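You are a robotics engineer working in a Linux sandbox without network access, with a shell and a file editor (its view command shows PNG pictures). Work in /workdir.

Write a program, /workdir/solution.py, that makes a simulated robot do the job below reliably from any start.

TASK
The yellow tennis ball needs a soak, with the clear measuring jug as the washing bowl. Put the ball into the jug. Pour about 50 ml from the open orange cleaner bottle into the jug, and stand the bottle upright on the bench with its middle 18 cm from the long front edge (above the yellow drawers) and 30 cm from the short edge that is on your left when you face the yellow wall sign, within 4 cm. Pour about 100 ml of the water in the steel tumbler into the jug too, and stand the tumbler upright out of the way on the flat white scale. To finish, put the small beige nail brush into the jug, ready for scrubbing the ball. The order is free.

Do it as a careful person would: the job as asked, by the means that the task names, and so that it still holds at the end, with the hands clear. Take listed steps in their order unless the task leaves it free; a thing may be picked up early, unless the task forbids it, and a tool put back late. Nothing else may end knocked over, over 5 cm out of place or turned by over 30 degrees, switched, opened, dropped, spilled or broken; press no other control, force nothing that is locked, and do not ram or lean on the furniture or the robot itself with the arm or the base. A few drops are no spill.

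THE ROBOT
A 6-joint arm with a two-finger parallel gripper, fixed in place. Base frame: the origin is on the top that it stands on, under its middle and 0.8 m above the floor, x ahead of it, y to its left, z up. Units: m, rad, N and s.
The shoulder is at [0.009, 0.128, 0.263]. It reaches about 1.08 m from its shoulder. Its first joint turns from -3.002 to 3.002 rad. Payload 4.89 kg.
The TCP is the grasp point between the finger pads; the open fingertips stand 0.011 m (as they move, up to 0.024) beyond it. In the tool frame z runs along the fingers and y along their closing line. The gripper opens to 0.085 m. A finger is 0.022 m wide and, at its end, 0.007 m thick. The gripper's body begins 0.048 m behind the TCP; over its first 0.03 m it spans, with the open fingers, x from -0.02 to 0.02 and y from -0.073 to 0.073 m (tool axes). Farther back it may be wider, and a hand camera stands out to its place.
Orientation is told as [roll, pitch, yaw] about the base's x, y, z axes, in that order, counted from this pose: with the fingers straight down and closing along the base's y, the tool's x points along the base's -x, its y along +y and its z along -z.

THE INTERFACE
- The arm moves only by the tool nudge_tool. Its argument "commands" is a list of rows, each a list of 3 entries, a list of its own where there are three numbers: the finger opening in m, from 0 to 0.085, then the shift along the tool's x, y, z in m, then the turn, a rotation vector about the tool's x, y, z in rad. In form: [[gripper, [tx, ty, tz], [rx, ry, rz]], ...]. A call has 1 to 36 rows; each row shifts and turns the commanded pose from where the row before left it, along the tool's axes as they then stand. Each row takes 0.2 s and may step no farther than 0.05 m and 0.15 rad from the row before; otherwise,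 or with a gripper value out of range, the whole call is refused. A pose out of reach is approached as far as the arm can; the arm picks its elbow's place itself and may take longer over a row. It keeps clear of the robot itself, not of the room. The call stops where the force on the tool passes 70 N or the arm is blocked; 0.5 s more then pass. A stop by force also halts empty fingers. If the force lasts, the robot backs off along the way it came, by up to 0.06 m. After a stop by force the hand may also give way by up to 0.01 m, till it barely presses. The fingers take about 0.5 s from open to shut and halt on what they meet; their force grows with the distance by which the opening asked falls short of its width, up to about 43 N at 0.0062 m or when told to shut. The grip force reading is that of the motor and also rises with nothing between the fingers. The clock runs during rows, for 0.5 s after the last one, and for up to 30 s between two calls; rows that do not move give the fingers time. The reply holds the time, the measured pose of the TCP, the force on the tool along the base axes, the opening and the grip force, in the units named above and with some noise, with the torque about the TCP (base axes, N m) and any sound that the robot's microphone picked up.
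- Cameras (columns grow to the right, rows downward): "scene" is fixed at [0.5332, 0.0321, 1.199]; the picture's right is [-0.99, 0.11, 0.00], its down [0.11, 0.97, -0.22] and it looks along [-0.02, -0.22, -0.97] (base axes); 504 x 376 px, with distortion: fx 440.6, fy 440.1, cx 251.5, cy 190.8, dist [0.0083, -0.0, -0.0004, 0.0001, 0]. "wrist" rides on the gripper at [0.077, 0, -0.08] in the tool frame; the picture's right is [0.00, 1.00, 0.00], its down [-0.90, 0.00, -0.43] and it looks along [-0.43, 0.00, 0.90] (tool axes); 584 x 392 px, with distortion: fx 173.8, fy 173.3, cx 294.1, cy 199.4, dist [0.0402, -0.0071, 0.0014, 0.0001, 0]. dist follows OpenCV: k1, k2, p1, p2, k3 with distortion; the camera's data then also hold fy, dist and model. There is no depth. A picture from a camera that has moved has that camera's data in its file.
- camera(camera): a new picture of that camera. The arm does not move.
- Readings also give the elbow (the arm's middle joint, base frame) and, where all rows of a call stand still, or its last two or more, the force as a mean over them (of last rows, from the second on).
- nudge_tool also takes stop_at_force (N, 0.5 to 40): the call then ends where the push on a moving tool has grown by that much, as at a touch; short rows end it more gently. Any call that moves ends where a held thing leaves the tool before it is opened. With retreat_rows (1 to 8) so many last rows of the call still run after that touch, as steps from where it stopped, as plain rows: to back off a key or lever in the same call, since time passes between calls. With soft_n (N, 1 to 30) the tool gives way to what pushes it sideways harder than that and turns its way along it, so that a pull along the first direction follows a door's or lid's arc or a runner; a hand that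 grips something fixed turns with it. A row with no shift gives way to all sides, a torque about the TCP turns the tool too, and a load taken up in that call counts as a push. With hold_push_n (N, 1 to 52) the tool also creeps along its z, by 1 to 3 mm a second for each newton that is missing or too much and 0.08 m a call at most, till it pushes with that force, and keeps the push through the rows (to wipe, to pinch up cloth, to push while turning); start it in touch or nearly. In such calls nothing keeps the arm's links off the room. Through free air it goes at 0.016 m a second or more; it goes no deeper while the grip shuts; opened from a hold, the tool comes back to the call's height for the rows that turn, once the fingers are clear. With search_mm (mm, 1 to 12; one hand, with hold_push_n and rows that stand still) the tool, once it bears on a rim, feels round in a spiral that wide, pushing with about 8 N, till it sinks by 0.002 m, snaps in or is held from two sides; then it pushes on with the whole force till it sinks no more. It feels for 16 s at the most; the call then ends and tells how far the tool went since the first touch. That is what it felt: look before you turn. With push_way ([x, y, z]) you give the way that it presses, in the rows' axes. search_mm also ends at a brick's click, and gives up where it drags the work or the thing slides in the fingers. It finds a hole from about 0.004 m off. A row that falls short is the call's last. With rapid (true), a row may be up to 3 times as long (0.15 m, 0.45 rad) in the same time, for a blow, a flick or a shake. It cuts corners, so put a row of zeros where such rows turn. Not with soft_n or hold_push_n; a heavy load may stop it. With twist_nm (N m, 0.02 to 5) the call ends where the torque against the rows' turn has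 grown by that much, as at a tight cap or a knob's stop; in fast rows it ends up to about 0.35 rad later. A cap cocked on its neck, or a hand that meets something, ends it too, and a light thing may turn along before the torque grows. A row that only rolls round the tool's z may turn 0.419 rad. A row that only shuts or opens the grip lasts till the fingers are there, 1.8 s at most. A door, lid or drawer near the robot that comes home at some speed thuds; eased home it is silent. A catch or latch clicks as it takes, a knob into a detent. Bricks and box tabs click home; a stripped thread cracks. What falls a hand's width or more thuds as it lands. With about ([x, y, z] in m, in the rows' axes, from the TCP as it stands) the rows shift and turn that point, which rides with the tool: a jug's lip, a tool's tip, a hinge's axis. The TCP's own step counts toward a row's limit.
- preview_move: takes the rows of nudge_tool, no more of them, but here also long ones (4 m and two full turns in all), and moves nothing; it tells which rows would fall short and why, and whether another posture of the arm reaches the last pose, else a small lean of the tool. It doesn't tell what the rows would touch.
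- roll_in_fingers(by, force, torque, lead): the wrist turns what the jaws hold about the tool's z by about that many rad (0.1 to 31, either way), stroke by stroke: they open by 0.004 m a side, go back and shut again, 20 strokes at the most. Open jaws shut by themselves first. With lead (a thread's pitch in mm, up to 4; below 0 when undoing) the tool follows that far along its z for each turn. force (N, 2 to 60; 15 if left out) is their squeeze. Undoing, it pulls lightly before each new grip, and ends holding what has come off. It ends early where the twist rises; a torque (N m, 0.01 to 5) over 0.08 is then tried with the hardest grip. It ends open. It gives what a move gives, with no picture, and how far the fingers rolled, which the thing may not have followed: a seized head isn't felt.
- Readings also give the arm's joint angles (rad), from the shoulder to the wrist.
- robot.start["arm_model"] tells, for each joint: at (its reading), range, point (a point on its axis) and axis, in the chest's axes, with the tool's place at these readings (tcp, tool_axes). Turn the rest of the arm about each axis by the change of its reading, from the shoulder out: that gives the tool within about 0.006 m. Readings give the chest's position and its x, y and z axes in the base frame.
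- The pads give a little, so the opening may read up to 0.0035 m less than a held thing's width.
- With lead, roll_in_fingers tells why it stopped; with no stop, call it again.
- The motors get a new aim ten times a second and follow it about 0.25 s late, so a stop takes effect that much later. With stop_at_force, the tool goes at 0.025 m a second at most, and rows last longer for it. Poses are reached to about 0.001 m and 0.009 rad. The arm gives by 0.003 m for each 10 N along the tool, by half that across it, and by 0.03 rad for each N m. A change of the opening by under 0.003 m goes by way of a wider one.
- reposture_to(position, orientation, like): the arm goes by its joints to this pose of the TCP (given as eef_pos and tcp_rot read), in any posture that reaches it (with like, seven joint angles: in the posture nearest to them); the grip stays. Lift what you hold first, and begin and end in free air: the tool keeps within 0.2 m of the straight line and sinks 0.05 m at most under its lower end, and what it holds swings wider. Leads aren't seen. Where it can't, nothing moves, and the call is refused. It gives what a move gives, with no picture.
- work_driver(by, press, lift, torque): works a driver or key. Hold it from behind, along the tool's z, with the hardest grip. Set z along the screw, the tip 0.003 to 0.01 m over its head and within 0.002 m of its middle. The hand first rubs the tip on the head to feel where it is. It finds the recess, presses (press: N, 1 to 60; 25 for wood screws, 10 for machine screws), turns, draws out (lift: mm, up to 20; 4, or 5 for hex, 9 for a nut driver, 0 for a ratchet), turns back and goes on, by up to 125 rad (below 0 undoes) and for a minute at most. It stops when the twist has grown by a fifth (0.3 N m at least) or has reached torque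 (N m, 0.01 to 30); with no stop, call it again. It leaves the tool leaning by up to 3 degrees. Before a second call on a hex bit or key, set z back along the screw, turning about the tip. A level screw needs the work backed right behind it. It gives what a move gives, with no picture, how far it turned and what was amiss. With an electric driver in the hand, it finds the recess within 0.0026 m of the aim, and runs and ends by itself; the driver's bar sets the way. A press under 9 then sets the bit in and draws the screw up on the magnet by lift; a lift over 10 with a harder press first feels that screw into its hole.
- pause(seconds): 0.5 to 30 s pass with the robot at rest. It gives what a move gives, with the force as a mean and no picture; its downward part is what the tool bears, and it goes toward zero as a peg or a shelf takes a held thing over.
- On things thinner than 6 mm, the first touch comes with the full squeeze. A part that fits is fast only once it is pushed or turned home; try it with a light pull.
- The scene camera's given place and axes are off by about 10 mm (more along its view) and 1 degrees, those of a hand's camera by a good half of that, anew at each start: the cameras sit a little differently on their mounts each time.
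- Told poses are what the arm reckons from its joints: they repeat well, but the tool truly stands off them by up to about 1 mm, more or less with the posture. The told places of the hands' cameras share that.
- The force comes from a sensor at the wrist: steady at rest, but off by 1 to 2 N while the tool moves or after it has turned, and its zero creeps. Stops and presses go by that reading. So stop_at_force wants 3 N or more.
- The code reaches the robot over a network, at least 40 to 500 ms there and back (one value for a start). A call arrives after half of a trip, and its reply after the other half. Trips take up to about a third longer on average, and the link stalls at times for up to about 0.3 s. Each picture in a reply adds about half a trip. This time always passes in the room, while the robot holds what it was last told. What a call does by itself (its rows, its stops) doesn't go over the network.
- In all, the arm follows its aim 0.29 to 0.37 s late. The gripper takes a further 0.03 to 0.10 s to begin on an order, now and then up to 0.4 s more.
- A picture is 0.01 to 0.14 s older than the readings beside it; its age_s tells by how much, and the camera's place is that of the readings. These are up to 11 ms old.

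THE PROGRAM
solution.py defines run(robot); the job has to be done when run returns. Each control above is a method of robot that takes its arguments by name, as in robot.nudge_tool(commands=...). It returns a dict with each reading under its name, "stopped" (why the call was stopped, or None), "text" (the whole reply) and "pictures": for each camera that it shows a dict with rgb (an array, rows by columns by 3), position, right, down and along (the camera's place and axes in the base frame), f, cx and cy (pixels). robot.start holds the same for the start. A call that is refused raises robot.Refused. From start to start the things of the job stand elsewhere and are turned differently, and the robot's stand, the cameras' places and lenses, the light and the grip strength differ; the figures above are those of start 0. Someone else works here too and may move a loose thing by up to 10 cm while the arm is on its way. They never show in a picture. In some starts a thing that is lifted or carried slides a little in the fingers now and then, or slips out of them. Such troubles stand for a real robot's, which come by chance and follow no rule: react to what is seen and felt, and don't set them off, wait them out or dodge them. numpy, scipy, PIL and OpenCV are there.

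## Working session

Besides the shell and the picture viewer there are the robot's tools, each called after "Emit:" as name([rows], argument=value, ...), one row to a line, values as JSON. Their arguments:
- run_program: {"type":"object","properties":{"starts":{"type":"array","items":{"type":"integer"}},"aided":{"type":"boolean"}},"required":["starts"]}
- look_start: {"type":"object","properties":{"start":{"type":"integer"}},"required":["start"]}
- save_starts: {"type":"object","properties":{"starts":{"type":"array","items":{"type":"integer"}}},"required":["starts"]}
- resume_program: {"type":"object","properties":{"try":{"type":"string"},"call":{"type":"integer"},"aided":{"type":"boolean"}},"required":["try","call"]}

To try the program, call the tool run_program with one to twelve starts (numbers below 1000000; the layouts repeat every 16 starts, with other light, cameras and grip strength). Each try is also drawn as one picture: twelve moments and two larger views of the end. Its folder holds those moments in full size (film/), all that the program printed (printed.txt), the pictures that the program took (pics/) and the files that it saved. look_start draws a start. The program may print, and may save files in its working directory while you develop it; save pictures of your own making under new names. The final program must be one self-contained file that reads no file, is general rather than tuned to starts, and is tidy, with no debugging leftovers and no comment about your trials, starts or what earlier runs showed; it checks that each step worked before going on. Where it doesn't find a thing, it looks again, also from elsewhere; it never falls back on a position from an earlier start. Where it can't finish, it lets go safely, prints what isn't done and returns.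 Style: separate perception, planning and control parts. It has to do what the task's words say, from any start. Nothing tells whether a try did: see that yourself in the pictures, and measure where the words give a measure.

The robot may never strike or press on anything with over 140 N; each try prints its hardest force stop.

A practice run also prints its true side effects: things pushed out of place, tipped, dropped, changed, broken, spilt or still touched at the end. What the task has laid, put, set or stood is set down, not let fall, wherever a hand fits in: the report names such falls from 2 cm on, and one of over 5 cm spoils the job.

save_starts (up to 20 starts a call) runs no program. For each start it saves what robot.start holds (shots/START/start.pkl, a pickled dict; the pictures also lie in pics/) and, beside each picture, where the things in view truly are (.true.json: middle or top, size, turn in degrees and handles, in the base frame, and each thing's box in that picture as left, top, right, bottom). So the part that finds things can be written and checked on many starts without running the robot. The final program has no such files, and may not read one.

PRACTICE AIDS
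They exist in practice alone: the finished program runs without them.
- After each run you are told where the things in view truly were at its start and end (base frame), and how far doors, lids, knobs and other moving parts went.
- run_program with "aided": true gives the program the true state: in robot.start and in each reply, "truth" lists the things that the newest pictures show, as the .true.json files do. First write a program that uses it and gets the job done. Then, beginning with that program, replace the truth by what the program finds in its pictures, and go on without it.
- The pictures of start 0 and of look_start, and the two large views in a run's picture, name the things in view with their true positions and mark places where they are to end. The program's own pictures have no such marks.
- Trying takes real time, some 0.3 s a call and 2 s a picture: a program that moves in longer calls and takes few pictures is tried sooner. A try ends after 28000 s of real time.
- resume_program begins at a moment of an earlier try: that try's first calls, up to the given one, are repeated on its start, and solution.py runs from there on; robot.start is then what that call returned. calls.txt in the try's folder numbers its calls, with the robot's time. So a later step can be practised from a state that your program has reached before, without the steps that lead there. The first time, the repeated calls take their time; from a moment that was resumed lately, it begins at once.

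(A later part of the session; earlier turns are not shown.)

Emit:
run_program(starts=[138,139,140,141,142,143,144,145,146,147,134,135])

```text
start 138: the program ran to its end; ended at 699 s after 345 calls; force stops 0; side effects: none; picture: runs/049_start138/film.png
truly, at the start (base frame, m): tennis ball middle [0.601, 0.072, 0.033], turned -172.0 degrees; measuring jug middle [0.72, -0.035, 0.073], turned 90.0 degrees; cleaner bottle middle [0.55, -0.08, 0.124], turned 90.0 degrees; cleaning bench top top [0.53, -0.24, 0.0], turned 90.0 degrees; steel tumbler middle [0.344, 0.062, 0.053], turned 74.0 degrees; kitchen scale pan top [0.35, -0.518, 0.018], turned -180.0 degrees; nail brush middle [0.457, -0.098, 0.017], turned -86.0 degrees; short five kilo dumbbell middle [0.47, -0.26, 0.073], turned -180.0 degrees
truly, at the end (base frame, m): tennis ball middle [0.72, -0.067, 0.037], turned -178.0 degrees; measuring jug middle [0.72, -0.036, 0.073], turned 90.0 degrees; cleaner bottle middle [0.924, -0.043, 0.124], turned -107.0 degrees; cleaning bench top top [0.53, -0.24, 0.0], turned 90.0 degrees; steel tumbler middle [0.35, -0.514, 0.071], turned -166.0 degrees; kitchen scale pan top [0.35, -0.518, 0.018], turned -180.0 degrees; nail brush middle [0.72, -0.047, 0.084], turned -90.0 degrees; spray bottle trigger middle [0.67, -0.483, 0.225], turned to -0.0 degrees (shut 0.0, open 20.0); kitchen scale tare button middle [0.295, -0.414, 0.019], slid to -0.0 (shut 0.0, open 0.002); short five kilo dumbbell middle [0.47, -0.26, 0.073], turned -180.0 degrees; kitchen scale middle [0.35, -0.5, 0.009], turned -180.0 degrees; short two and a half kilo dumbbell middle [0.23, -0.26, 0.059], turned -180.0 degrees; surface spray bottle middle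 [0.67, -0.52, 0.135], turned -90.0 degrees
truly, parts that move: kitchen scale tare button slides from 0 (shut) to 2 (open) mm: -0 at the start, -0 to -0 on the way, -0 at the end; spray bottle trigger turns from 0 (shut) to 20 (open) degrees: -0 at the start, -0 to -0 on the way, -0 at the end; middle bench drawer slides from 0 (shut) to 360 (open) mm: 0 at the start, 0 to 0 on the way, 0 at the end; dial turns from 0 (shut) to 355 (open) degrees: 0 at the start, 0 to 0 on the way, 0 at the end
Trying again, since the cleaner cannot be gauged.
Poured about 51 ml of cleaner, as gauged.
Poured about 94 ml of water, as gauged.
The job is done.

start 139: the program ran to its end; ended at 1030 s after 530 calls; force stops 0; side effects: steel tumbler tipped; spilled 152 ml or g; something was spilt; picture: runs/049_start139/film.png
truly, at the start (base frame, m): tennis ball middle [0.782, 0.11, 0.033], turned 16.0 degrees; measuring jug middle [0.771, -0.055, 0.073], turned 32.0 degrees; cleaner bottle middle [0.585, -0.08, 0.124], turned 104.0 degrees; cleaning bench top top [0.58, -0.24, 0.0], turned 90.0 degrees; steel tumbler middle [0.375, 0.047, 0.053], turned 173.0 degrees; kitchen scale pan top [0.4, -0.518, 0.018], turned -180.0 degrees; nail brush middle [0.601, 0.063, 0.017], turned 174.0 degrees; short five kilo dumbbell middle [0.52, -0.26, 0.073], turned -180.0 degrees
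truly, at the end (base frame, m): tennis ball middle [0.753, -0.057, 0.037], turned -65.0 degrees; measuring jug middle [0.771, -0.048, 0.073], turned 31.0 degrees; cleaner bottle middle [0.973, -0.042, 0.124], turned 65.0 degrees; cleaning bench top top [0.58, -0.24, 0.0], turned 90.0 degrees; steel tumbler middle [0.378, 0.057, 0.031], turned -178.0 degrees; kitchen scale pan top [0.4, -0.518, 0.018], turned -180.0 degrees; nail brush middle [0.761, -0.044, 0.085], turned 162.0 degrees; drawn wet wipe middle [0.743, -0.226, 0.013], its own corners [[0.76, -0.233, 0.0], [0.734, -0.197, 0.001], [0.757, -0.276, 0.001], [0.797, -0.239, 0.0]], 19% lying open
truly, parts that move: kitchen scale tare button slides from 0 (shut) to 2 (open) mm: -0 at the start, -0 to -0 on the way, -0 at the end; bench wipes pack lid turns from 0 (shut) to 150 (open) degrees: -0 at the start, -0 to -0 on the way, -0 at the end; dial turns from 0 (shut) to 355 (open) degrees: 0 at the start, 0 to 0 on the way, 0 at the end; spray bottle trigger turns from 0 (shut) to 20 (open) degrees: -0 at the start, -0 to -0 on the way, -0 at the end; middle bench drawer slides from 0 (shut) to 360 (open) mm: 0 at the start, 0 to 0 on the way, 0 at the end; left bench drawer slides from 0 (shut) to 360 (open) mm: 0 at the start, 0 to 0 on the way, 0 at the end
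Trying again, since the jug does not show where it was.
Trying again, since the bottle has slid in the fingers.
Trying again, since the bottle has slid in the fingers.
Trying again, since the bottle does not show where it was.
Trying again, since the cleaner does not show in the bottle.
Poured about 49 ml of cleaner, as reckoned from the tilt alone.
Trying again, since the water cannot be gauged.
Trying again, since the tumbler does not show where it was.
Trying again, since the jug does not show where it was.
Not done: pour the water, since there is no room to take the tumbler.
Not done: stand the tumbler, since there is no room to take the tumbler.

start 140: the program ran to its end; ended at 785 s after 335 calls; force stops 0; side effects: none; picture: runs/049_start140/film.png
truly, at the start (base frame, m): tennis ball middle [0.581, 0.077, 0.033], turned 50.0 degrees; measuring jug middle [0.77, -0.035, 0.073], turned 90.0 degrees; cleaner bottle middle [0.6, -0.08, 0.124], turned 90.0 degrees; cleaning bench top top [0.58, -0.24, 0.0], turned 90.0 degrees; steel tumbler middle [0.406, -0.015, 0.053], turned -149.0 degrees; kitchen scale pan top [0.4, -0.518, 0.018], turned -180.0 degrees; nail brush middle [0.513, -0.047, 0.017], turned -77.0 degrees; short five kilo dumbbell middle [0.52, -0.26, 0.073], turned -180.0 degrees; spray bottle trigger middle [0.72, -0.483, 0.225], turned to -0.0 degrees (shut 0.0, open 20.0); drawn wet wipe middle [0.743, -0.226, 0.013], its own corners [[0.76, -0.233, 0.0], [0.734, -0.197, 0.001], [0.758, -0.276, 0.002], [0.797, -0.239, 0.0]], 19% lying open
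truly, at the end (base frame, m): tennis ball middle [0.77, -0.05, 0.037], turned 49.0 degrees; measuring jug middle [0.77, -0.035, 0.073], turned 90.0 degrees; cleaner bottle middle [0.976, -0.044, 0.124], turned 65.0 degrees; cleaning bench top top [0.58, -0.24, 0.0], turned 90.0 degrees; steel tumbler middle [0.401, -0.515, 0.071], turned 11.0 degrees; kitchen scale pan top [0.4, -0.518, 0.018], turned -180.0 degrees; nail brush middle [0.775, -0.053, 0.087], turned -81.0 degrees; kitchen scale tare button middle [0.345, -0.414, 0.019], slid to -0.0 (shut 0.0, open 0.002); kitchen scale middle [0.4, -0.5, 0.009], turned -180.0 degrees; short two and a half kilo dumbbell middle [0.28, -0.26, 0.059], turned -180.0 degrees; dial middle [0.08, -0.53, 0.048], turned to 0.0 degrees (shut 0.0, open 355.0); spray bottle trigger middle [0.72, -0.483, 0.225], turned to -0.0 degrees (shut 0.0, open 20.0); short five kilo dumbbell middle [0.52, -0.26, 0.073], turned -180.0 degrees; kitchen timer middle [0.08, -0.53, 0.017], turned -180.0 degrees
truly, parts that move: spray bottle trigger turns from 0 (shut) to 20 (open) degrees: -0 at the start, -0 to -0 on the way, -0 at the end; kitchen scale tare button slides from 0 (shut) to 2 (open) mm: -0 at the start, -0 to -0 on the way, -0 at the end; dial turns from 0 (shut) to 355 (open) degrees: 0 at the start, 0 to 0 on the way, 0 at the end; bench wipes pack lid turns from 0 (shut) to 150 (open) degrees: -0 at the start, -0 to -0 on the way, -0 at the end; middle bench drawer slides from 0 (shut) to 360 (open) mm: 0 at the start, 0 to 0 on the way, 0 at the end; left bench drawer slides from 0 (shut) to 360 (open) mm: 0 at the start, 0 to 0 on the way, 0 at the end; right bench drawer slides from 0 (shut) to 360 (open) mm: 0 at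 the start, 0 to 0 on the way, 0 at the end
Trying again, since the arm fell short.
Poured about 49 ml of cleaner, as gauged.
Poured about 95 ml of water, as gauged.
The job is done.

start 141: the program ran to its end; ended at 607 s after 294 calls; force stops 0; side effects: none; picture: runs/049_start141/film.png
truly, at the start (base frame, m): tennis ball middle [0.6, 0.064, 0.033], turned 138.0 degrees; measuring jug middle [0.755, -0.046, 0.073], turned -93.0 degrees; cleaner bottle middle [0.6, -0.08, 0.124], turned 90.0 degrees; cleaning bench top top [0.58, -0.24, 0.0], turned 90.0 degrees; steel tumbler middle [0.298, -0.11, 0.053], turned -107.0 degrees; kitchen scale pan top [0.4, -0.518, 0.018], turned -180.0 degrees; nail brush middle [0.43, 0.078, 0.017], turned 47.0 degrees; spray bottle trigger middle [0.72, -0.483, 0.225], turned to -0.0 degrees (shut 0.0, open 20.0); short five kilo dumbbell middle [0.52, -0.26, 0.073], turned -180.0 degrees; surface spray bottle middle [0.72, -0.52, 0.135], turned -90.0 degrees; kitchen scale middle [0.4, -0.5, 0.009], turned -180.0 degrees; kitchen scale tare button middle [0.345, -0.414, 0.019], slid to -0.0 (shut 0.0, open 0.002); short two and a half kilo dumbbell middle [0.28, -0.26, 0.059], turned -180.0 degrees
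truly, at the end (base frame, m): tennis ball middle [0.756, -0.033, 0.037], turned 138.0 degrees; measuring jug middle [0.755, -0.046, 0.073], turned -93.0 degrees; cleaner bottle middle [0.977, -0.044, 0.124], turned 62.0 degrees; cleaning bench top top [0.58, -0.24, 0.0], turned 90.0 degrees; steel tumbler middle [0.401, -0.515, 0.071], turned -107.0 degrees; kitchen scale pan top [0.4, -0.518, 0.018], turned -180.0 degrees; nail brush middle [0.756, -0.032, 0.087], turned 50.0 degrees; kitchen scale tare button middle [0.345, -0.414, 0.019], slid to -0.0 (shut 0.0, open 0.002); kitchen scale middle [0.4, -0.5, 0.009], turned -180.0 degrees; short two and a half kilo dumbbell middle [0.28, -0.26, 0.059], turned -180.0 degrees; dial middle [0.08, -0.53, 0.048], turned to 0.0 degrees (shut 0.0, open 355.0); spray bottle trigger middle [0.72, -0.483, 0.225], turned to -0.0 degrees (shut 0.0, open 20.0); short five kilo dumbbell middle [0.52, -0.26, 0.073], turned -180.0 degrees; kitchen timer middle [0.08, -0.53, 0.017], turned -180.0 degrees
truly, parts that move: spray bottle trigger turns from 0 (shut) to 20 (open) degrees: -0 at the start, -0 to -0 on the way, -0 at the end; kitchen scale tare button slides from 0 (shut) to 2 (open) mm: -0 at the start, -0 to -0 on the way, -0 at the end; bench wipes pack lid turns from 0 (shut) to 150 (open) degrees: -0 at the start, -0 to -0 on the way, -0 at the end; dial turns from 0 (shut) to 355 (open) degrees: 0 at the start, 0 to 0 on the way, 0 at the end; middle bench drawer slides from 0 (shut) to 360 (open) mm: 0 at the start, 0 to 0 on the way, 0 at the end; left bench drawer slides from 0 (shut) to 360 (open) mm: 0 at the start, 0 to 0 on the way, 0 at the end; right bench drawer slides from 0 (shut) to 360 (open) mm: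 0 at the start, 0 to 0 on the way, 0 at the end
Poured about 47 ml of cleaner, as gauged.
Poured about 97 ml of water, as gauged.
The job is done.

start 142: the program ran to its end; ended at 637 s after 324 calls; force stops 0; side effects: none; picture: runs/049_start142/film.png
truly, at the start (base frame, m): tennis ball middle [0.599, -0.186, 0.033], turned -118.0 degrees; measuring jug middle [0.72, -0.035, 0.073], turned 90.0 degrees; cleaner bottle middle [0.55, -0.08, 0.124], turned 90.0 degrees; cleaning bench top top [0.53, -0.24, 0.0], turned 90.0 degrees; steel tumbler middle [0.424, -0.073, 0.053], turned -43.0 degrees; kitchen scale pan top [0.35, -0.518, 0.018], turned -180.0 degrees; nail brush middle [0.473, 0.036, 0.017], turned -135.0 degrees
truly, at the end (base frame, m): tennis ball middle [0.719, -0.049, 0.037], turned -118.0 degrees; measuring jug middle [0.72, -0.035, 0.073], turned 90.0 degrees; cleaner bottle middle [0.924, -0.042, 0.124], turned -124.0 degrees; cleaning bench top top [0.53, -0.24, 0.0], turned 90.0 degrees; steel tumbler middle [0.351, -0.515, 0.071], turned -43.0 degrees; kitchen scale pan top [0.35, -0.518, 0.018], turned -180.0 degrees; nail brush middle [0.72, -0.05, 0.087], turned -140.0 degrees; spray bottle trigger middle [0.67, -0.483, 0.225], turned to -0.0 degrees (shut 0.0, open 20.0); kitchen scale tare button middle [0.295, -0.414, 0.019], slid to -0.0 (shut 0.0, open 0.002); short five kilo dumbbell middle [0.47, -0.26, 0.073], turned -180.0 degrees; kitchen scale middle [0.35, -0.5, 0.009], turned -180.0 degrees; short two and a half kilo dumbbell middle [0.23, -0.26, 0.059], turned -180.0 degrees; surface spray bottle middle [0.67, -0.52, 0.135], turned -90.0 degrees
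truly, parts that move: kitchen scale tare button slides from 0 (shut) to 2 (open) mm: -0 at the start, -0 to -0 on the way, -0 at the end; spray bottle trigger turns from 0 (shut) to 20 (open) degrees: -0 at the start, -0 to -0 on the way, -0 at the end; dial turns from 0 (shut) to 355 (open) degrees: 0 at the start, 0 to 0 on the way, 0 at the end
Poured about 49 ml of cleaner, as gauged.
Poured about 100 ml of water, as gauged.
The job is done.

start 143: the program ran to its end; ended at 556 s after 294 calls; force stops 0; side effects: none; picture: runs/049_start143/film.png
truly, at the start (base frame, m): tennis ball middle [0.523, 0.054, 0.033], turned -21.0 degrees; measuring jug middle [0.72, -0.035, 0.073], turned 90.0 degrees; cleaner bottle middle [0.559, -0.079, 0.124], turned -125.0 degrees; cleaning bench top top [0.53, -0.24, 0.0], turned 90.0 degrees; steel tumbler middle [0.437, -0.066, 0.053], turned 178.0 degrees; kitchen scale pan top [0.35, -0.518, 0.018], turned -180.0 degrees; nail brush middle [0.243, -0.023, 0.017], turned -114.0 degrees; short five kilo dumbbell middle [0.47, -0.26, 0.073], turned -180.0 degrees
truly, at the end (base frame, m): tennis ball middle [0.716, -0.065, 0.037], turned -20.0 degrees; measuring jug middle [0.72, -0.035, 0.073], turned 90.0 degrees; cleaner bottle middle [0.928, -0.044, 0.124], turned 69.0 degrees; cleaning bench top top [0.53, -0.24, 0.0], turned 90.0 degrees; steel tumbler middle [0.351, -0.515, 0.071], turned 168.0 degrees; kitchen scale pan top [0.35, -0.518, 0.018], turned -180.0 degrees; nail brush middle [0.721, -0.047, 0.084], turned -107.0 degrees; spray bottle trigger middle [0.67, -0.483, 0.225], turned to -0.0 degrees (shut 0.0, open 20.0); kitchen scale tare button middle [0.295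, -0.414, 0.019], slid to -0.0 (shut 0.0, open 0.002); short five kilo dumbbell middle [0.47, -0.26, 0.073], turned -180.0 degrees; kitchen scale middle [0.35, -0.5, 0.009], turned -180.0 degrees; short two and a half kilo dumbbell middle [0.23, -0.26, 0.059], turned -180.0 degrees; surface spray bottle middle [0.67, -0.52, 0.135], turned -90.0 degrees
truly, parts that move: kitchen scale tare button slides from 0 (shut) to 2 (open) mm: -0 at the start, -0 to -0 on the way, -0 at the end; spray bottle trigger turns from 0 (shut) to 20 (open) degrees: -0 at the start, -0 to -0 on the way, -0 at the end; dial turns from 0 (shut) to 355 (open) degrees: 0 at the start, 0 to 0 on the way, 0 at the end; right bench drawer slides from 0 (shut) to 360 (open) mm: 0 at the start, 0 to 0 on the way, 0 at the end; bench wipes pack lid turns from 0 (shut) to 150 (open) degrees: -0 at the start, -0 to -0 on the way, -0 at the end
Poured about 46 ml of cleaner, as gauged.
Poured about 100 ml of water, as gauged.
The job is done.

start 144: the program ran to its end; ended at 573 s after 295 calls; force stops 0; side effects: none; picture: runs/049_start144/film.png
truly, at the start (base frame, m): tennis ball middle [0.648, 0.029, 0.033], turned 97.0 degrees; measuring jug middle [0.77, -0.035, 0.073], turned 90.0 degrees; cleaner bottle middle [0.6, -0.08, 0.124], turned 90.0 degrees; cleaning bench top top [0.58, -0.24, 0.0], turned 90.0 degrees; steel tumbler middle [0.375, 0.022, 0.053], turned -170.0 degrees; kitchen scale pan top [0.4, -0.518, 0.018], turned -180.0 degrees; nail brush middle [0.505, -0.083, 0.017], turned 105.0 degrees
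truly, at the end (base frame, m): tennis ball middle [0.771, -0.067, 0.037], turned 94.0 degrees; measuring jug middle [0.77, -0.036, 0.073], turned 90.0 degrees; cleaner bottle middle [0.976, -0.042, 0.124], turned -117.0 degrees; cleaning bench top top [0.58, -0.24, 0.0], turned 90.0 degrees; steel tumbler middle [0.401, -0.515, 0.071], turned -30.0 degrees; kitchen scale pan top [0.4, -0.518, 0.018], turned 180.0 degrees; nail brush middle [0.767, -0.044, 0.086], turned 98.0 degrees; spray bottle trigger middle [0.72, -0.483, 0.225], turned to -0.0 degrees (shut 0.0, open 20.0); kitchen scale tare button middle [0.345, -0.414, 0.019], slid to -0.0 (shut 0.0, open 0.002); short five kilo dumbbell middle [0.52, -0.26, 0.073], turned -180.0 degrees; kitchen scale middle [0.4, -0.5, 0.009], turned 180.0 degrees; short two and a half kilo dumbbell middle [0.28, -0.26, 0.059], turned -180.0 degrees; surface spray bottle middle [0.72, -0.52, 0.135], turned -90.0 degrees
truly, parts that move: kitchen scale tare button slides from 0 (shut) to 2 (open) mm: -0 at the start, -0 to -0 on the way, -0 at the end; bench wipes pack lid turns from 0 (shut) to 150 (open) degrees: -0 at the start, -0 to -0 on the way, -0 at the end; spray bottle trigger turns from 0 (shut) to 20 (open) degrees: -0 at the start, -0 to -0 on the way, -0 at the end; dial turns from 0 (shut) to 355 (open) degrees: 0 at the start, 0 to 0 on the way, 0 at the end; middle bench drawer slides from 0 (shut) to 360 (open) mm: 0 at the start, 0 to 0 on the way, 0 at the end
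Poured about 46 ml of cleaner, as gauged.
Poured about 99 ml of water, as gauged.
The job is done.

start 145: the program ran to its end; ended at 808 s after 379 calls; force stops 0; side effects: none; picture: runs/049_start145/film.png
truly, at the start (base frame, m): tennis ball middle [0.411, 0.503, 0.033], turned 145.0 degrees; measuring jug middle [0.569, 0.519, 0.073], turned 135.0 degrees; cleaner bottle middle [0.467, 0.375, 0.124], turned 102.0 degrees; cleaning bench top top [0.58, 0.24, 0.0], turned 135.0 degrees; steel tumbler middle [0.226, 0.237, 0.053], turned -175.0 degrees; kitchen scale pan top [0.649, -0.083, 0.018], turned -135.0 degrees; nail brush middle [0.313, 0.445, 0.017], turned 79.0 degrees; short five kilo dumbbell middle [0.552, 0.184, 0.073], turned -135.0 degrees
truly, at the end (base frame, m): tennis ball middle [0.58, 0.511, 0.037], turned 145.0 degrees; measuring jug middle [0.569, 0.519, 0.073], turned 135.0 degrees; cleaner bottle middle [0.72, 0.659, 0.124], turned -74.0 degrees; cleaning bench top top [0.58, 0.24, 0.0], turned 135.0 degrees; steel tumbler middle [0.645, -0.081, 0.071], turned -57.0 degrees; kitchen scale pan top [0.649, -0.083, 0.018], turned -135.0 degrees; nail brush middle [0.578, 0.506, 0.087], turned 80.0 degrees; kitchen scale tare button middle [0.537, -0.049, 0.019], slid to -0.0 (shut 0.0, open 0.002); kitchen scale middle [0.636, -0.071, 0.009], turned -135.0 degrees; short two and a half kilo dumbbell middle [0.382, 0.014, 0.059], turned -135.0 degrees; spray bottle trigger middle [0.851, 0.167, 0.225], turned to -0.0 degrees (shut 0.0, open 20.0); dial middle [0.431, -0.318, 0.048], turned to 0.0 degrees (shut 0.0, open 355.0); short five kilo dumbbell middle [0.552, 0.184, 0.073], turned -135.0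 degrees; kitchen timer middle [0.431, -0.318, 0.017], turned -135.0 degrees
truly, parts that move: kitchen scale tare button slides from 0 (shut) to 2 (open) mm: -0 at the start, -0 to -0 on the way, -0 at the end; dial turns from 0 (shut) to 355 (open) degrees: 0 at the start, 0 to 0 on the way, 0 at the end; bench wipes pack lid turns from 0 (shut) to 150 (open) degrees: -0 at the start, -0 to -0 on the way, -0 at the end; spray bottle trigger turns from 0 (shut) to 20 (open) degrees: -0 at the start, -0 to -0 on the way, -0 at the end; middle bench drawer slides from 0 (shut) to 360 (open) mm: 0 at the start, 0 to 0 on the way, 0 at the end; right bench drawer slides from 0 (shut) to 360 (open) mm: 0 at the start, 0 to 0 on the way, 0 at the end
Poured about 56 ml of cleaner, as gauged.
Trying again, since the tumbler has slid in the fingers.
Poured about 101 ml of water, as gauged.
The job is done.

start 146: the program ran to its end; ended at 593 s after 322 calls; force stops 0; side effects: none; picture: runs/049_start146/film.png
truly, at the start (base frame, m): tennis ball middle [0.576, 0.041, 0.033], turned -76.0 degrees; measuring jug middle [0.72, -0.035, 0.073], turned 90.0 degrees; cleaner bottle middle [0.544, -0.066, 0.124], turned 35.0 degrees; cleaning bench top top [0.53, -0.24, 0.0], turned 90.0 degrees; steel tumbler middle [0.371, 0.016, 0.053], turned -174.0 degrees; kitchen scale pan top [0.35, -0.518, 0.018], turned -180.0 degrees; nail brush middle [0.422, -0.098, 0.017], turned 20.0 degrees
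truly, at the end (base frame, m): tennis ball middle [0.716, -0.057, 0.037], turned -73.0 degrees; measuring jug middle [0.72, -0.035, 0.073], turned 90.0 degrees; cleaner bottle middle [0.928, -0.041, 0.124], turned -108.0 degrees; cleaning bench top top [0.53, -0.24, 0.0], turned 90.0 degrees; steel tumbler middle [0.351, -0.516, 0.071], turned -35.0 degrees; kitchen scale pan top [0.35, -0.518, 0.018], turned -180.0 degrees; nail brush middle [0.716, -0.038, 0.084], turned 12.0 degrees; spray bottle trigger middle [0.67, -0.483, 0.225], turned to -0.0 degrees (shut 0.0, open 20.0); kitchen scale tare button middle [0.295, -0.414, 0.019], slid to -0.0 (shut 0.0, open 0.002); short five kilo dumbbell middle [0.47, -0.26, 0.073], turned -180.0 degrees; kitchen scale middle [0.35, -0.5, 0.009], turned -180.0 degrees; short two and a half kilo dumbbell middle [0.23, -0.26, 0.059], turned -180.0 degrees; surface spray bottle middle [0.67, -0.52, 0.135], turned -90.0 degrees
truly, parts that move: kitchen scale tare button slides from 0 (shut) to 2 (open) mm: -0 at the start, -0 to -0 on the way, -0 at the end; spray bottle trigger turns from 0 (shut) to 20 (open) degrees: -0 at the start, -0 to -0 on the way, -0 at the end; dial turns from 0 (shut) to 355 (open) degrees: 0 at the start, 0 to 0 on the way, 0 at the end
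Poured about 47 ml of cleaner, as gauged.
Poured about 96 ml of water, as gauged.
The job is done.

start 147: the program ran to its end; ended at 1309 s after 655 calls; force stops 0; side effects: none; picture: runs/049_start147/film.png
truly, at the start (base frame, m): tennis ball middle [0.524, 0.03, 0.033], turned -57.0 degrees; measuring jug middle [0.768, -0.033, 0.073], turned -94.0 degrees; cleaner bottle middle [0.611, -0.071, 0.124], turned 12.0 degrees; cleaning bench top top [0.58, -0.24, 0.0], turned 90.0 degrees; steel tumbler middle [0.282, 0.054, 0.053], turned 116.0 degrees; kitchen scale pan top [0.4, -0.518, 0.018], turned -180.0 degrees; nail brush middle [0.477, -0.103, 0.017], turned 6.0 degrees; short five kilo dumbbell middle [0.52, -0.26, 0.073], turned -180.0 degrees; short two and a half kilo dumbbell middle [0.28, -0.26, 0.059], turned -180.0 degrees
truly, at the end (base frame, m): tennis ball middle [0.769, -0.019, 0.037], turned -58.0 degrees; measuring jug middle [0.768, -0.033, 0.073], turned -94.0 degrees; cleaner bottle middle [0.976, -0.042, 0.124], turned -125.0 degrees; cleaning bench top top [0.58, -0.24, 0.0], turned 90.0 degrees; steel tumbler middle [0.402, -0.515, 0.071], turned -143.0 degrees; kitchen scale pan top [0.4, -0.518, 0.018], turned -180.0 degrees; nail brush middle [0.485, -0.125, 0.017], turned 10.0 degrees; kitchen scale tare button middle [0.345, -0.414, 0.019], slid to -0.0 (shut 0.0, open 0.002); kitchen scale middle [0.4, -0.5, 0.009], turned -180.0 degrees; short two and a half kilo dumbbell middle [0.28, -0.26, 0.059], turned -180.0 degrees; short five kilo dumbbell middle [0.52, -0.26, 0.073], turned -180.0 degrees; dial middle [0.08, -0.53, 0.048], turned to 0.0 degrees (shut 0.0, open 355.0)
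truly, parts that move: kitchen scale tare button slides from 0 (shut) to 2 (open) mm: -0 at the start, -0 to -0 on the way, -0 at the end; dial turns from 0 (shut) to 355 (open) degrees: 0 at the start, 0 to 0 on the way, 0 at the end; bench wipes pack lid turns from 0 (shut) to 150 (open) degrees: -0 at the start, -0 to -0 on the way, -0 at the end; spray bottle trigger turns from 0 (shut) to 20 (open) degrees: -0 at the start, -0 to -0 on the way, -0 at the end
Trying again, since the jug is out of sight.
Trying again, since the bottle has slid in the fingers.
Trying again, since the cleaner cannot be gauged.
Trying again, since the cleaner does not show in the bottle.
Poured about 49 ml of cleaner, as reckoned from the tilt alone.
Poured about 93 ml of water, as gauged.
Trying again, since the brush slipped out of the fingers.
Trying again, since the hand touched something on its way to the brush.
Trying again, since the hand touched something on its way to the brush.
Trying again, since the hand touched something on its way to the brush.
Trying again, since the hand touched something on its way to the brush.
Trying again, since the hand touched something on its way to the brush.
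Trying again, since the hand touched something on its way to the brush.
Trying again, since the hand touched something on its way to the brush.
Not done: put the brush in, since the hand touched something on its way to the brush.

start 134: the program ran to its end; ended at 713 s after 324 calls; force stops 0; side effects: none; picture: runs/049_start134/film.png
truly, at the start (base frame, m): tennis ball middle [0.599, 0.073, 0.033], turned -124.0 degrees; measuring jug middle [0.77, -0.035, 0.073], turned 90.0 degrees; cleaner bottle middle [0.588, -0.053, 0.124], turned -149.0 degrees; cleaning bench top top [0.58, -0.24, 0.0], turned 90.0 degrees; steel tumbler middle [0.458, -0.071, 0.053], turned 80.0 degrees; kitchen scale pan top [0.4, -0.518, 0.018], turned -180.0 degrees; nail brush middle [0.433, 0.113, 0.017], turned -153.0 degrees; short two and a half kilo dumbbell middle [0.28, -0.26, 0.059], turned -180.0 degrees; short five kilo dumbbell middle [0.52, -0.26, 0.073], turned -180.0 degrees; kitchen scale tare button middle [0.345, -0.414, 0.019], slid to -0.0 (shut 0.0, open 0.002)
truly, at the end (base frame, m): tennis ball middle [0.769, -0.05, 0.037], turned -124.0 degrees; measuring jug middle [0.77, -0.035, 0.073], turned 90.0 degrees; cleaner bottle middle [0.977, -0.039, 0.124], turned 61.0 degrees; cleaning bench top top [0.58, -0.24, 0.0], turned 90.0 degrees; steel tumbler middle [0.401, -0.514, 0.071], turned 80.0 degrees; kitchen scale pan top [0.4, -0.518, 0.018], turned -180.0 degrees; nail brush middle [0.769, -0.049, 0.087], turned -150.0 degrees; kitchen scale tare button middle [0.345, -0.414, 0.019], slid to -0.0 (shut 0.0, open 0.002); kitchen scale middle [0.4, -0.5, 0.009], turned -180.0 degrees; short two and a half kilo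 dumbbell middle [0.28, -0.26, 0.059], turned -180.0 degrees; dial middle [0.08, -0.53, 0.048], turned to 0.0 degrees (shut 0.0, open 355.0); short five kilo dumbbell middle [0.52, -0.26, 0.073], turned -180.0 degrees; kitchen timer middle [0.08, -0.53, 0.017], turned -180.0 degrees
truly, parts that move: kitchen scale tare button slides from 0 (shut) to 2 (open) mm: -0 at the start, -0 to -0 on the way, -0 at the end; dial turns from 0 (shut) to 355 (open) degrees: 0 at the start, 0 to 0 on the way, 0 at the end; bench wipes pack lid turns from 0 (shut) to 150 (open) degrees: -0 at the start, -0 to -0 on the way, -0 at the end; spray bottle trigger turns from 0 (shut) to 20 (open) degrees: -0 at the start, -0 to -0 on the way, -0 at the end; middle bench drawer slides from 0 (shut) to 360 (open) mm: 0 at the start, 0 to 0 on the way, 0 at the end; right bench drawer slides from 0 (shut) to 360 (open) mm: 0 at the start, 0 to 0 on the way, 0 at the end
Poured about 47 ml of cleaner, as gauged.
Poured about 95 ml of water, as gauged.
The job is done.

start 135: the program ran to its end; ended at 1144 s after 560 calls; force stops 0; side effects: none; picture: runs/049_start135/film.png
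truly, at the start (base frame, m): tennis ball middle [0.618, 0.057, 0.033], turned 105.0 degrees; measuring jug middle [0.776, -0.036, 0.073], turned -76.0 degrees; cleaner bottle middle [0.584, -0.083, 0.124], turned -177.0 degrees; cleaning bench top top [0.58, -0.24, 0.0], turned 90.0 degrees; steel tumbler middle [0.33, -0.041, 0.053], turned -42.0 degrees; kitchen scale pan top [0.4, -0.518, 0.018], turned -180.0 degrees; nail brush middle [0.474, -0.046, 0.017], turned 125.0 degrees
truly, at the end (base frame, m): tennis ball middle [0.773, -0.022, 0.037], turned -126.0 degrees; measuring jug middle [0.776, -0.036, 0.073], turned -76.0 degrees; cleaner bottle middle [0.973, -0.039, 0.124], turned 65.0 degrees; cleaning bench top top [0.58, -0.24, 0.0], turned 90.0 degrees; steel tumbler middle [0.4, -0.514, 0.071], turned 52.0 degrees; kitchen scale pan top [0.4, -0.518, 0.018], turned -180.0 degrees; nail brush middle [0.773, -0.021, 0.087], turned 130.0 degrees; kitchen scale middle [0.4, -0.5, 0.009], turned -180.0 degrees; kitchen scale tare button middle [0.345, -0.414, 0.019], slid to -0.0 (shut 0.0, open 0.002); spray bottle trigger middle [0.72, -0.483, 0.225], turned to -0.0 degrees (shut 0.0, open 20.0); short two and a half kilo dumbbell middle [0.28, -0.26, 0.059], turned -180.0 degrees; short five kilo dumbbell middle [0.52, -0.26, 0.073], turned -180.0 degrees; dial middle [0.08, -0.53, 0.048], turned to 0.0 degrees (shut 0.0, open 355.0); surface spray bottle middle [0.72, -0.52, 0.135], turned -90.0 degrees
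truly, parts that move: kitchen scale tare button slides from 0 (shut) to 2 (open) mm: -0 at the start, -0 to -0 on the way, -0 at the end; bench wipes pack lid turns from 0 (shut) to 150 (open) degrees: -0 at the start, -0 to -0 on the way, -0 at the end; spray bottle trigger turns from 0 (shut) to 20 (open) degrees: -0 at the start, -0 to -0 on the way, -0 at the end; dial turns from 0 (shut) to 355 (open) degrees: 0 at the start, 0 to 0 on the way, 0 at the end; middle bench drawer slides from 0 (shut) to 360 (open) mm: 0 at the start, 0 to 0 on the way, 0 at the end; right bench drawer slides from 0 (shut) to 360 (open) mm: 0 at the start, 0 to 0 on the way, 0 at the end
Trying again, since the jug is out of sight.
Trying again, since the bottle has slid in the fingers.
Trying again, since the cleaner does not show in the bottle.
Trying again, since the cleaner cannot be gauged.
Poured about 46 ml of cleaner, as gauged.
Poured about 99 ml of water, as gauged.
Trying again, since the jug does not show where it was.
Trying again, since the brush does not show where it was.
The job is done.
```

View /workdir/runs/049_start139/film.png

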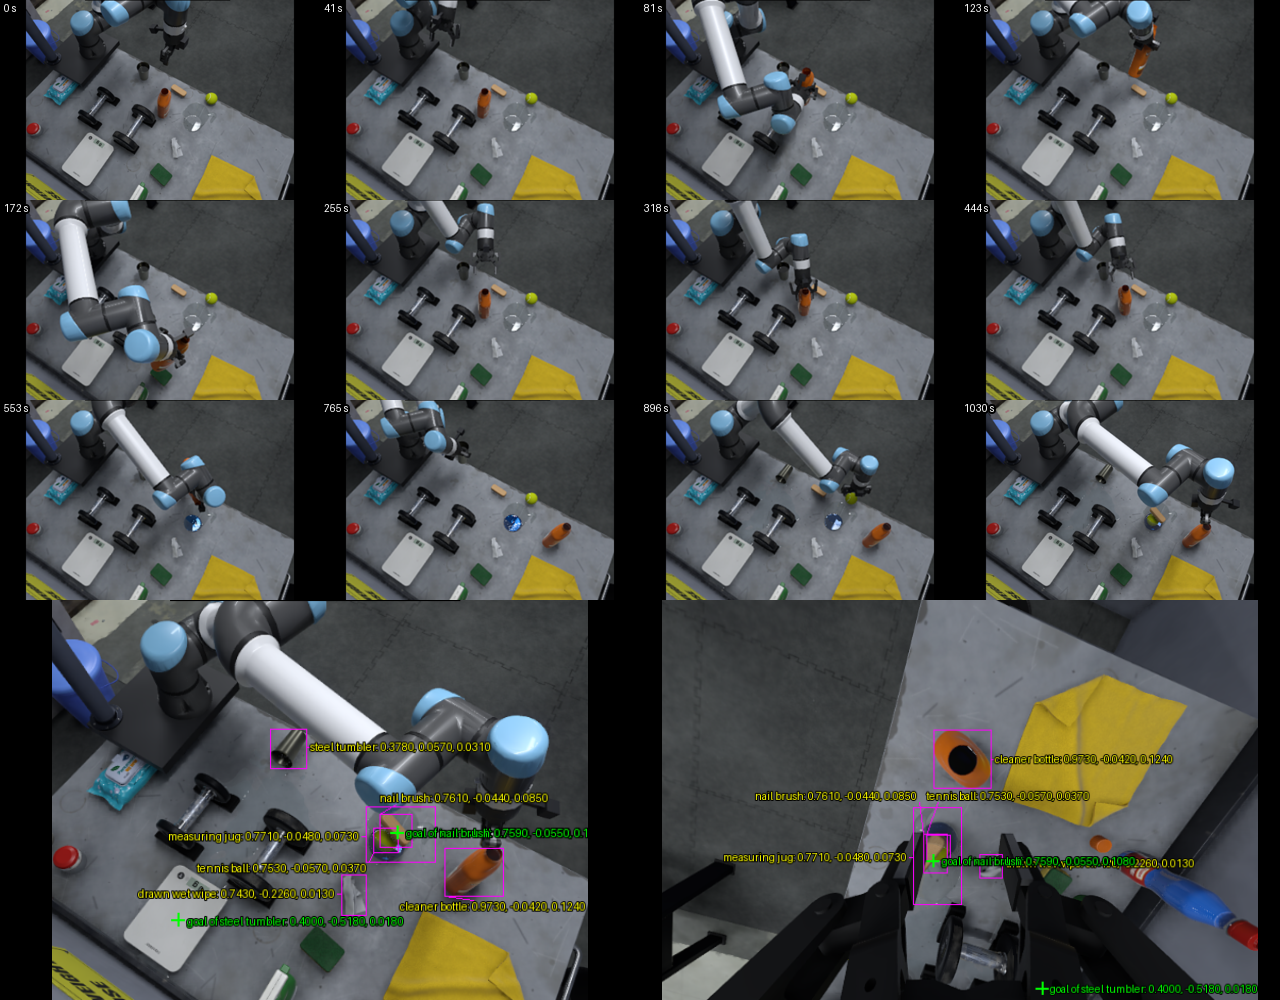

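```bash
cd /workdir; ls runs/049_start139 runs/049_start139/pics | head -30; ls runs/049_start139/pics | wc -l; head -c 1500 runs/049_start139/calls.txt; ls dev; cat src/h_ctrl.py src/j_scout.py
```

```text
runs/049_start139:
calls.txt
film
film.png
pics
printed.txt
solution.py

runs/049_start139/pics:
000_scene.json
000_scene.png
000_wrist.json
000_wrist.png
001_wrist.json
001_wrist.png
003_wrist.json
003_wrist.png
004_wrist.json
004_wrist.png
007_wrist.json
007_wrist.png
009_wrist.json
009_wrist.png
012_wrist.json
012_wrist.png
014_wrist.json
014_wrist.png
019_wrist.json
019_wrist.png
021_wrist.json
436
1 0.1 s camera
2 2.2 s nudge_tool
3 2.3 s camera
4 3.4 s camera
5 8.4 s nudge_tool
6 8.4 s camera
7 11.4 s nudge_tool
8 11.5 s camera
9 14.3 s nudge_tool
10 14.4 s camera
11 16.9 s nudge_tool
12 17.0 s camera
13 23.1 s nudge_tool
14 28.9 s nudge_tool
15 29.0 s camera
16 32.1 s nudge_tool
17 32.2 s camera
18 35.2 s nudge_tool
19 35.3 s camera
20 38.1 s nudge_tool
21 38.2 s camera
22 41.1 s nudge_tool
23 41.2 s camera
24 59.0 s nudge_tool
25 59.1 s camera
26 62.8 s nudge_tool
27 62.9 s camera
28 66.1 s nudge_tool
29 66.2 s camera
30 69.1 s nudge_tool
31 69.2 s camera
32 72.1 s nudge_tool
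33 73.5 s nudge_tool
34 73.6 s camera
35 76.9 s nudge_tool
36 80.8 s nudge_tool
37 80.8 s camera
38 82.9 s nudge_tool
39 85.8 s nudge_tool
40 85.9 s camera
41 88.1 s nudge_tool
42 93.8 s nudge_tool
43 93.9 s camera
44 96.7 s nudge_tool
45 96.7 s camera
46 98.8 s nudge_tool
47 98.9 s camera
48 101.7 s nudge_tool
49 101.8 s camera
50 106.7 s nudge_tool
51 111.4 s nudge_tool
52 111.4 s camera
53 113.4 s nudge_tool
54 116.9 s nudge_tool
55 116.9 s camera
56 123.2 s nudge_tool
57 129.1 s nudge_tool
58 134.9 s nudge_tool
59 135.0 s camera
60 138.3 s nudge_tool
61 138.4 s camera
62 141.5 s nudge_tool
63 141.6 s camera
64 148.5 s nudge_tool
65 155.2 s nudge_tool
66 155.2 s camera
67 155.6 s camera
68 162.6 s nudge_tool
69 162.7 s camera
70 166.9 s nudge_tool
71 167.1 s camera
72 172.4 s nudge_tool
73 172.4 s camera
74 180.2 s nudge_tool
75 187.4 s nudge_tool
76 187.5 s camera
77 191.6 s nudge_tool
78 1base.py
bot.py
cam.py
ctl0.py
disp.py
disp2.py
e1.py
e2.py
e3.py
e4.py
e5.py
e6.py
e7.py
e8.py
e9.py
ed.py
fake.py
hd.py
id.py
kin.py
ld.py
leans.py
mont.py
plot.py
rep.sh
replay.py
replay2.py
s0.py
s1.py
sheet.py
show.py
show2.py
show3.py
t_b0.py
t_b1.py
t_b2.py
t_b3.py
t_b4.py
t_br.py
t_br2.py
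t_br3.py
t_br4.py
t_br5.py
t_br6.py
t_br7.py
t_dbg.py
t_dbg2.py
t_dbg3.py
t_edge.py
t_el.py
t_fa.py
t_g3.py
t_g4.py
t_g5.py
t_g6.py
t_g7.py
t_g8.py
t_gauge.py
t_gauge2.py
t_h0.py
t_h1.py
t_h2.py
t_h3.py
t_h4.py
t_h5.py
t_h6.py
t_hit.py
t_i0.py
t_i1.py
t_i2.py
t_i3.py
t_i4.py
t_i5.py
t_map.py
t_mc.py
t_mc2.py
t_mc3.py
t_mc4.py
t_mouth.py
t_plan.py
t_self.py
t_trk.py
t_tum.py
t_tum2.py
t_tum3.py
t_w0.py
t_w1.py
t_watch.py
weigh.py
weights.py
when.py
wrap.py
x1.py
x10.py
x11.py
x12.py
x13.py
x2.py
x3.py
x4.py
x5.py
x52.py
x6.py
x7.py
x8.py
x9.py
xw.py


# ======================================================================================
# Control
# ======================================================================================

ROW_TIME = 0.2
MAX_ROWS = 36


class Slipped(Mishap):
    """What the hand held has left it."""

    def __init__(self, kind):
        super().__init__(f"the {kind.name} slipped out of the fingers")
        self.kind = kind


class Sagged(Mishap):
    """The load lies badly in the fingers, and has to be taken anew."""


class Blocked(Mishap):
    """The hand did not get where it was sent."""

    def __init__(self, reason, goal):
        super().__init__(reason)
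        self.goal = goal


@dataclass(frozen=True)
class Pace:
    speed: float
    turn_speed: float


FREE, CARRY, GENTLE = Pace(0.2, 0.6), Pace(0.12, 0.4), Pace(0.06, 0.2)
CREEP, FEEL = Pace(0.012, 0.1), Pace(0.008, 0.1)


class Hand:
    """Moves the arm along paths, works the fingers and takes pictures."""

    def __init__(self, robot, kinematics):
        self.robot, self.kinematics = robot, kinematics
        self.opening = FULL_OPENING
        self.load = None
        self._take(robot.start)
        self.pose = self._measured_pose()
        self.camera = Camera(robot.start["pictures"]["wrist"], self.position, self.axes)

    def _take(self, reply):
        self.reading = reply
        self.position = np.array(reply["eef_pos"], float)
        self.axes = Rotation.from_euler("xyz", reply["tcp_rot"]).as_matrix() * [-1, 1, -1]
        self.width = reply["gripper_width"]

    def _measured_pose(self):
        return self.kinematics.unwound(Pose.from_axes(self.position, self.axes))

    def _send(self, poses, **options):
        """One call through these poses; tells why it was stopped, if it was."""
        rows, position, axes = [], self.position, self.axes
        for pose in poses:
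            rows.append([float(self.opening), ((pose.position - position) @ axes).tolist(),
                         turn_between(axes, pose.axes).tolist()])
            position, axes = pose.position, pose.axes
        try:
            self._take(self.robot.nudge_tool(commands=rows, **options))
        except self.robot.Refused as refusal:
            raise Blocked(f"a move was refused: {refusal}", poses[-1]) from refusal
        stopped = self.reading["stopped"]
        short = (np.linalg.norm(self.position - position) > 0.008
                 or np.linalg.norm(turn_between(self.axes, axes)) > 0.05)
        self.pose = self._measured_pose() if stopped or short else poses[-1]
        self._check_load(stopped)
        return stopped or ("the arm fell short" if short else None)

    def _check_load(self, stopped):
        """Tells by the fingers' opening whether the load is still where they took it."""
        if not self.load:
            return
        if "left the tool" in (stopped or ""):
            self._take(self.robot.pause(seconds=1))
        kind, grip = self.load.kind, GRIPS[self.load.kind]
        if self.width < min(grip.widths[0], grip.squeeze + 0.005):
            self.load = None
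            raise Slipped(kind)
        if self.barely_holds() and not self.load.slack:
            self.load = self.load.out_of_sight()
            raise Sagged(f"the {kind.name} hangs by its end")

    def barely_holds(self):
        return self.width < GRIPS[self.load.kind].widths[0]

    @staticmethod
    def _timed(path, pace):
        """Lists of one pose for each row, call by call, that ease in and out along a path."""
        table = np.array([np.append(pose.position, pose.angles) for pose in path])
        steps = np.diff(table, axis=0)
        times = np.append(0, np.cumsum(1e-6 + np.maximum(
            np.linalg.norm(steps[:, :3], axis=1) / pace.speed,
            np.linalg.norm(steps[:, 3:], axis=1) / pace.turn_speed)))
        calls = math.ceil(times[-1] / ROW_TIME / (MAX_ROWS - 4))
        count = math.ceil(times[-1] / ROW_TIME / calls) + 2
        speeds = np.minimum(np.minimum(np.arange(count), np.arange(count)[::-1]) + 1, 3)
        shares = np.append(np.cumsum(speeds) / speeds.sum(), 1.0)
        for call in range(calls):
            moments = (call + shares) * times[-1] / calls
            rows = np.column_stack([np.interp(moments, times, column) for column in table.T])
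            yield [Pose(row[:3], *row[3:]) for row in rows]

    def follow(self, path, pace, touch=None):
        """Goes along a path. With a touch force it may end early, and tells whether it did."""
        if (np.allclose(path[0].position, path[-1].position, atol=1e-4)
                and np.allclose(path[0].angles, path[-1].angles, atol=1e-4)):
            return False
        options = {"stop_at_force": touch} if touch else {}
        for poses in self._timed(path, pace):
            stopped = self._send(poses, **options)
            if stopped and touch and "as was asked" in stopped:
                return True
            if stopped:
                self._retrace(path)
                raise Blocked(stopped, path[-1])
        return False

    def _retrace(self, path):
        """Goes back to the start of a path that the hand has got stuck on."""
        reached = np.argmin([np.linalg.norm(pose.position - self.position) + 0.1 * np.linalg.norm(
            turn_between(pose.axes, self.axes)) for pose in path])
        here = replace(self.pose, heading=path[reached].heading
                       + wrap(self.pose.heading - path[reached].heading))
        for poses in self._timed([here] + path[:max(reached, 1)][::-1], GENTLE):
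            if self._send(poses):
                break

    def move(self, goal, pace, touch=None, pivot=np.zeros(3)):
        goal = replace(goal, heading=self.pose.heading + wrap(goal.heading - self.pose.heading))
        return self.follow(line(self.pose, goal, pivot), pace, touch)

    def travel(self, goal, planner):
        body, pace = planner.body(self.width, self.load), CARRY if self.load else FREE
        for path in planner.route(self.pose, goal, body):
            self.follow(path, GENTLE if planner.clearance(path, body) < TIGHT else pace)

    def holds(self, kind):
        return self.load is not None and self.load.kind is kind

    def set_opening(self, opening, steps=1):
        """Shuts or opens the fingers; in several steps it goes more softly."""
        for self.opening in np.linspace(self.width, opening, steps + 1)[1:].clip(0, FULL_OPENING):
            self._send([self.pose] * (4 if steps == 1 else 1))

    def wait(self, seconds):
        self._take(self.robot.pause(seconds=seconds))
        self._check_load(self.reading["stopped"])

    def look(self):
        view = View(self.robot.camera(camera="wrist")["pictures"]["wrist"], self.camera, self.width)
        if self.load:
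            view.clear &= view.uncovered(self.load.hulls(), 10)
        return view


# ======================================================================================
# The job: looking around
# ======================================================================================

KINDS = (BOTTLE, JUG, TUMBLER, SCALE, BALL, BRUSH)
LEAST_MATCH = 0.25
SAME_PLACE = 0.008
# Camera spots: along the bench from the arm, inward from the front edge, and high.
SURVEY_SPOTS = ((0.25, 0.48, 0.5), (0.52, 0.5, 0.55), (0.78, 0.42, 0.48), (0.85, 0.17, 0.45),
                (0.75, -0.1, 0.48), (0.55, 0.18, 0.55), (0.5, -0.14, 0.5), (0.25, -0.1, 0.5),
                (0.27, 0.18, 0.47))


class Scout:
    """Takes the hand's camera round, and keeps track of where everything is."""

    def __init__(self, hand):
        self.hand, self.kinematics = hand, hand.kinematics
        self.bench = self.room = self.planner = None
        self.things = {}  # where each thing was last known to be
        self.in_doubt = set(KINDS)
        self.false_alarms = Counter()  # how often each was doubted, and found where it had been

    def survey(self):
        """Finds the bench, the camera's mount, the things and the clutter."""
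        views, front, offset = self._first_look()
        left = np.cross(front, UP)
        self.bench = Bench(offset * front + (BENCH_LENGTH - 0.1) * left, front)
        self._map(np.full(self.bench.cells(MAP_STEP).shape[:2], TALLEST_CLUTTER / 1.1), views[0])
        for shift in (np.zeros(3), 0.07 * left + 0.04 * UP, 0.07 * front - 0.05 * left):
            views += self._tour(shift)
            try:
                rough = find_bench(views, front, offset)
                calibrate_mount(self.hand.camera, views, rough)
                self.bench = find_bench(views, rough.front, rough.corner @ rough.front)
                break
            except Failure as failure:
                print(f"Looking again, since {failure}.")
        else:
            raise Failure("the bench could not be measured")
        colours = [Colours(view, self.bench) for view in views]
        for kind in KINDS:
            self._search(kind, colours)
        self._map(clutter_heights(colours, self.bench, MAP_STEP), views[0])

    def _first_look(self):
        """Views from high above the start, turning until the front edge is in sight."""
        hand = self.hand
        views = [hand.look()]
        wrist = -self.kinematics.hand_length * UP
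        place, heading = at_height(hand.pose.to_base(wrist), 0.68), hand.pose.heading
        for spin in (0, 0.8, 1.6, 2.4):
            hand.move(Pose.putting(wrist, place, heading + spin, CAMERA_PITCH), FREE, pivot=wrist)
            views.append(hand.look())
            with suppress(Failure):
                return views, *find_front_edge(views)
        raise Failure("the bench's front edge is not in sight")

    def _map(self, heights, view):
        self.room = Room(self.bench, heights, self.things.values())
        self.planner = Planner(self.kinematics, self.room, view.in_tool)

    def _tour(self, shift):
        """Views of the whole bench."""
        bench, pivot = self.bench, self.kinematics.pivot
        spots = [bench.point(bench.from_left(pivot) - along, inward) + z * UP + shift
                 for along, inward, z in SURVEY_SPOTS]
        cells = bench.cells(0.05).reshape(-1, 3)
        reach = np.linalg.norm((cells - pivot)[:, :2], axis=1)
        return list(self._views(spots, cells[(reach > 0.15) & (reach < 1.25)]))

    def _views(self, spots, targets):
        """Views of the target points from those of the camera spots that are in reach."""
        hand = self.hand
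        view = hand.look()
        for spot in spots:
            with suppress(NoRoom, Blocked):
                hand.travel(self.planner.look(spot, targets, view, hand.pose, hand.load),
                            self.planner)
                yield hand.look()

    def _search(self, kind, colours):
        if not colours:
            return
        thing = find_thing(kind, colours, self.bench.cells(0.01))
        scale = self.things.get(SCALE)
        if kind in GRIPS and scale and (np.abs(scale.to_own(thing.foot)[:2]) < 0.08).all():
            thing = Finder(kind, colours).refine(
                replace(thing, foot=at_height(thing.foot, SCALE_SIZE[2])))
        if (thing.match or 0) > LEAST_MATCH:
            self.note(thing)

    def note(self, thing):
        self.things[thing.kind] = thing
        self.in_doubt.discard(thing.kind)
        self.room.note(thing)

    def lose(self, kind, place):
        """Notes that a thing has left the hand somewhere above a place."""
        self.things[kind] = Thing(kind, at_height(place, 0))
        self.in_doubt.add(kind)

    def where(self, kind):
        """A thing where it stands. One in doubt is looked for nearby, then all over the bench."""
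        if kind not in self.in_doubt:
            return self.things[kind]
        last = self.things.get(kind)
        for attempt in range(0 if last else 1, 3):
            if attempt == 0:
                targets = np.vstack([ring(0.15, z, 8) for z in (0, 0.1)])
                views = self._views(last.foot + ring(0.15, 0.47, 5), last.foot + targets)
            else:
                views = self._tour(0.06 * level(attempt * math.pi))
            self._search(kind, [Colours(view, self.bench) for view in views])
            if kind not in self.in_doubt:
                if last and distance(last.foot, self.things[kind].foot) < SAME_PLACE:
                    self.false_alarms[kind] += 1
                return self.things[kind]
        raise Failure(f"the {kind.name} is not to be seen")

    def watch(self, kind, view=None):
        """Follows a thing by a new picture, and tells whether enough of it is in sight for that.

        It is a mishap if it is not where it was.
        """
        thing = self.things[kind]
        finder = Finder(kind, [Colours(view or self.hand.look(), self.bench)],
                        filled_jug_likeness if kind is JUG else None)
        seen = finder.refine(thing)
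        if seen.match is None:
            return False
        rival = finder.search(thing.foot + grid((-0.12, -0.12), (0.12, 0.12), 0.01), 1)
        leeway = 1 + self.false_alarms[kind]
        if (seen.match < max(kind.faintest, 0.6 * (rival.match or 0)) / leeway
                or distance(seen.foot, thing.foot) > SAME_PLACE * leeway):
            self.in_doubt.add(kind)
            raise Mishap(f"the {kind.name} does not show where it was")
        self.note(replace(seen, foot=(thing.foot + seen.foot) / 2,
                          yaw=thing.yaw + (seen.yaw - thing.yaw) / 3))
        return True

    def visit(self, kind, height):
        """Looks at a thing from above, or from beside that where a load would hide it."""
        foot, hand = self.where(kind).foot, self.hand
        spots = sorted(foot + ring(0.18 if hand.load else 0.06, height + 0.05, 6),
                       key=lambda spot: distance(spot, hand.position))
        spots = spots if hand.load else [foot + height * UP] + spots
        for view in self._views(spots, foot + ring(0.1, 0.05, 12)):
            if self.watch(kind, view):
                return Colours(view, self.bench)
        raise NoRoom(f"there is no room to look at the {kind.name}")

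    def shows_in_jug(self, likeness, z):
        colours = self.visit(JUG, 0.4)
        return area_in_jug(self.things[JUG], colours, likeness, z) > 6e-4
```

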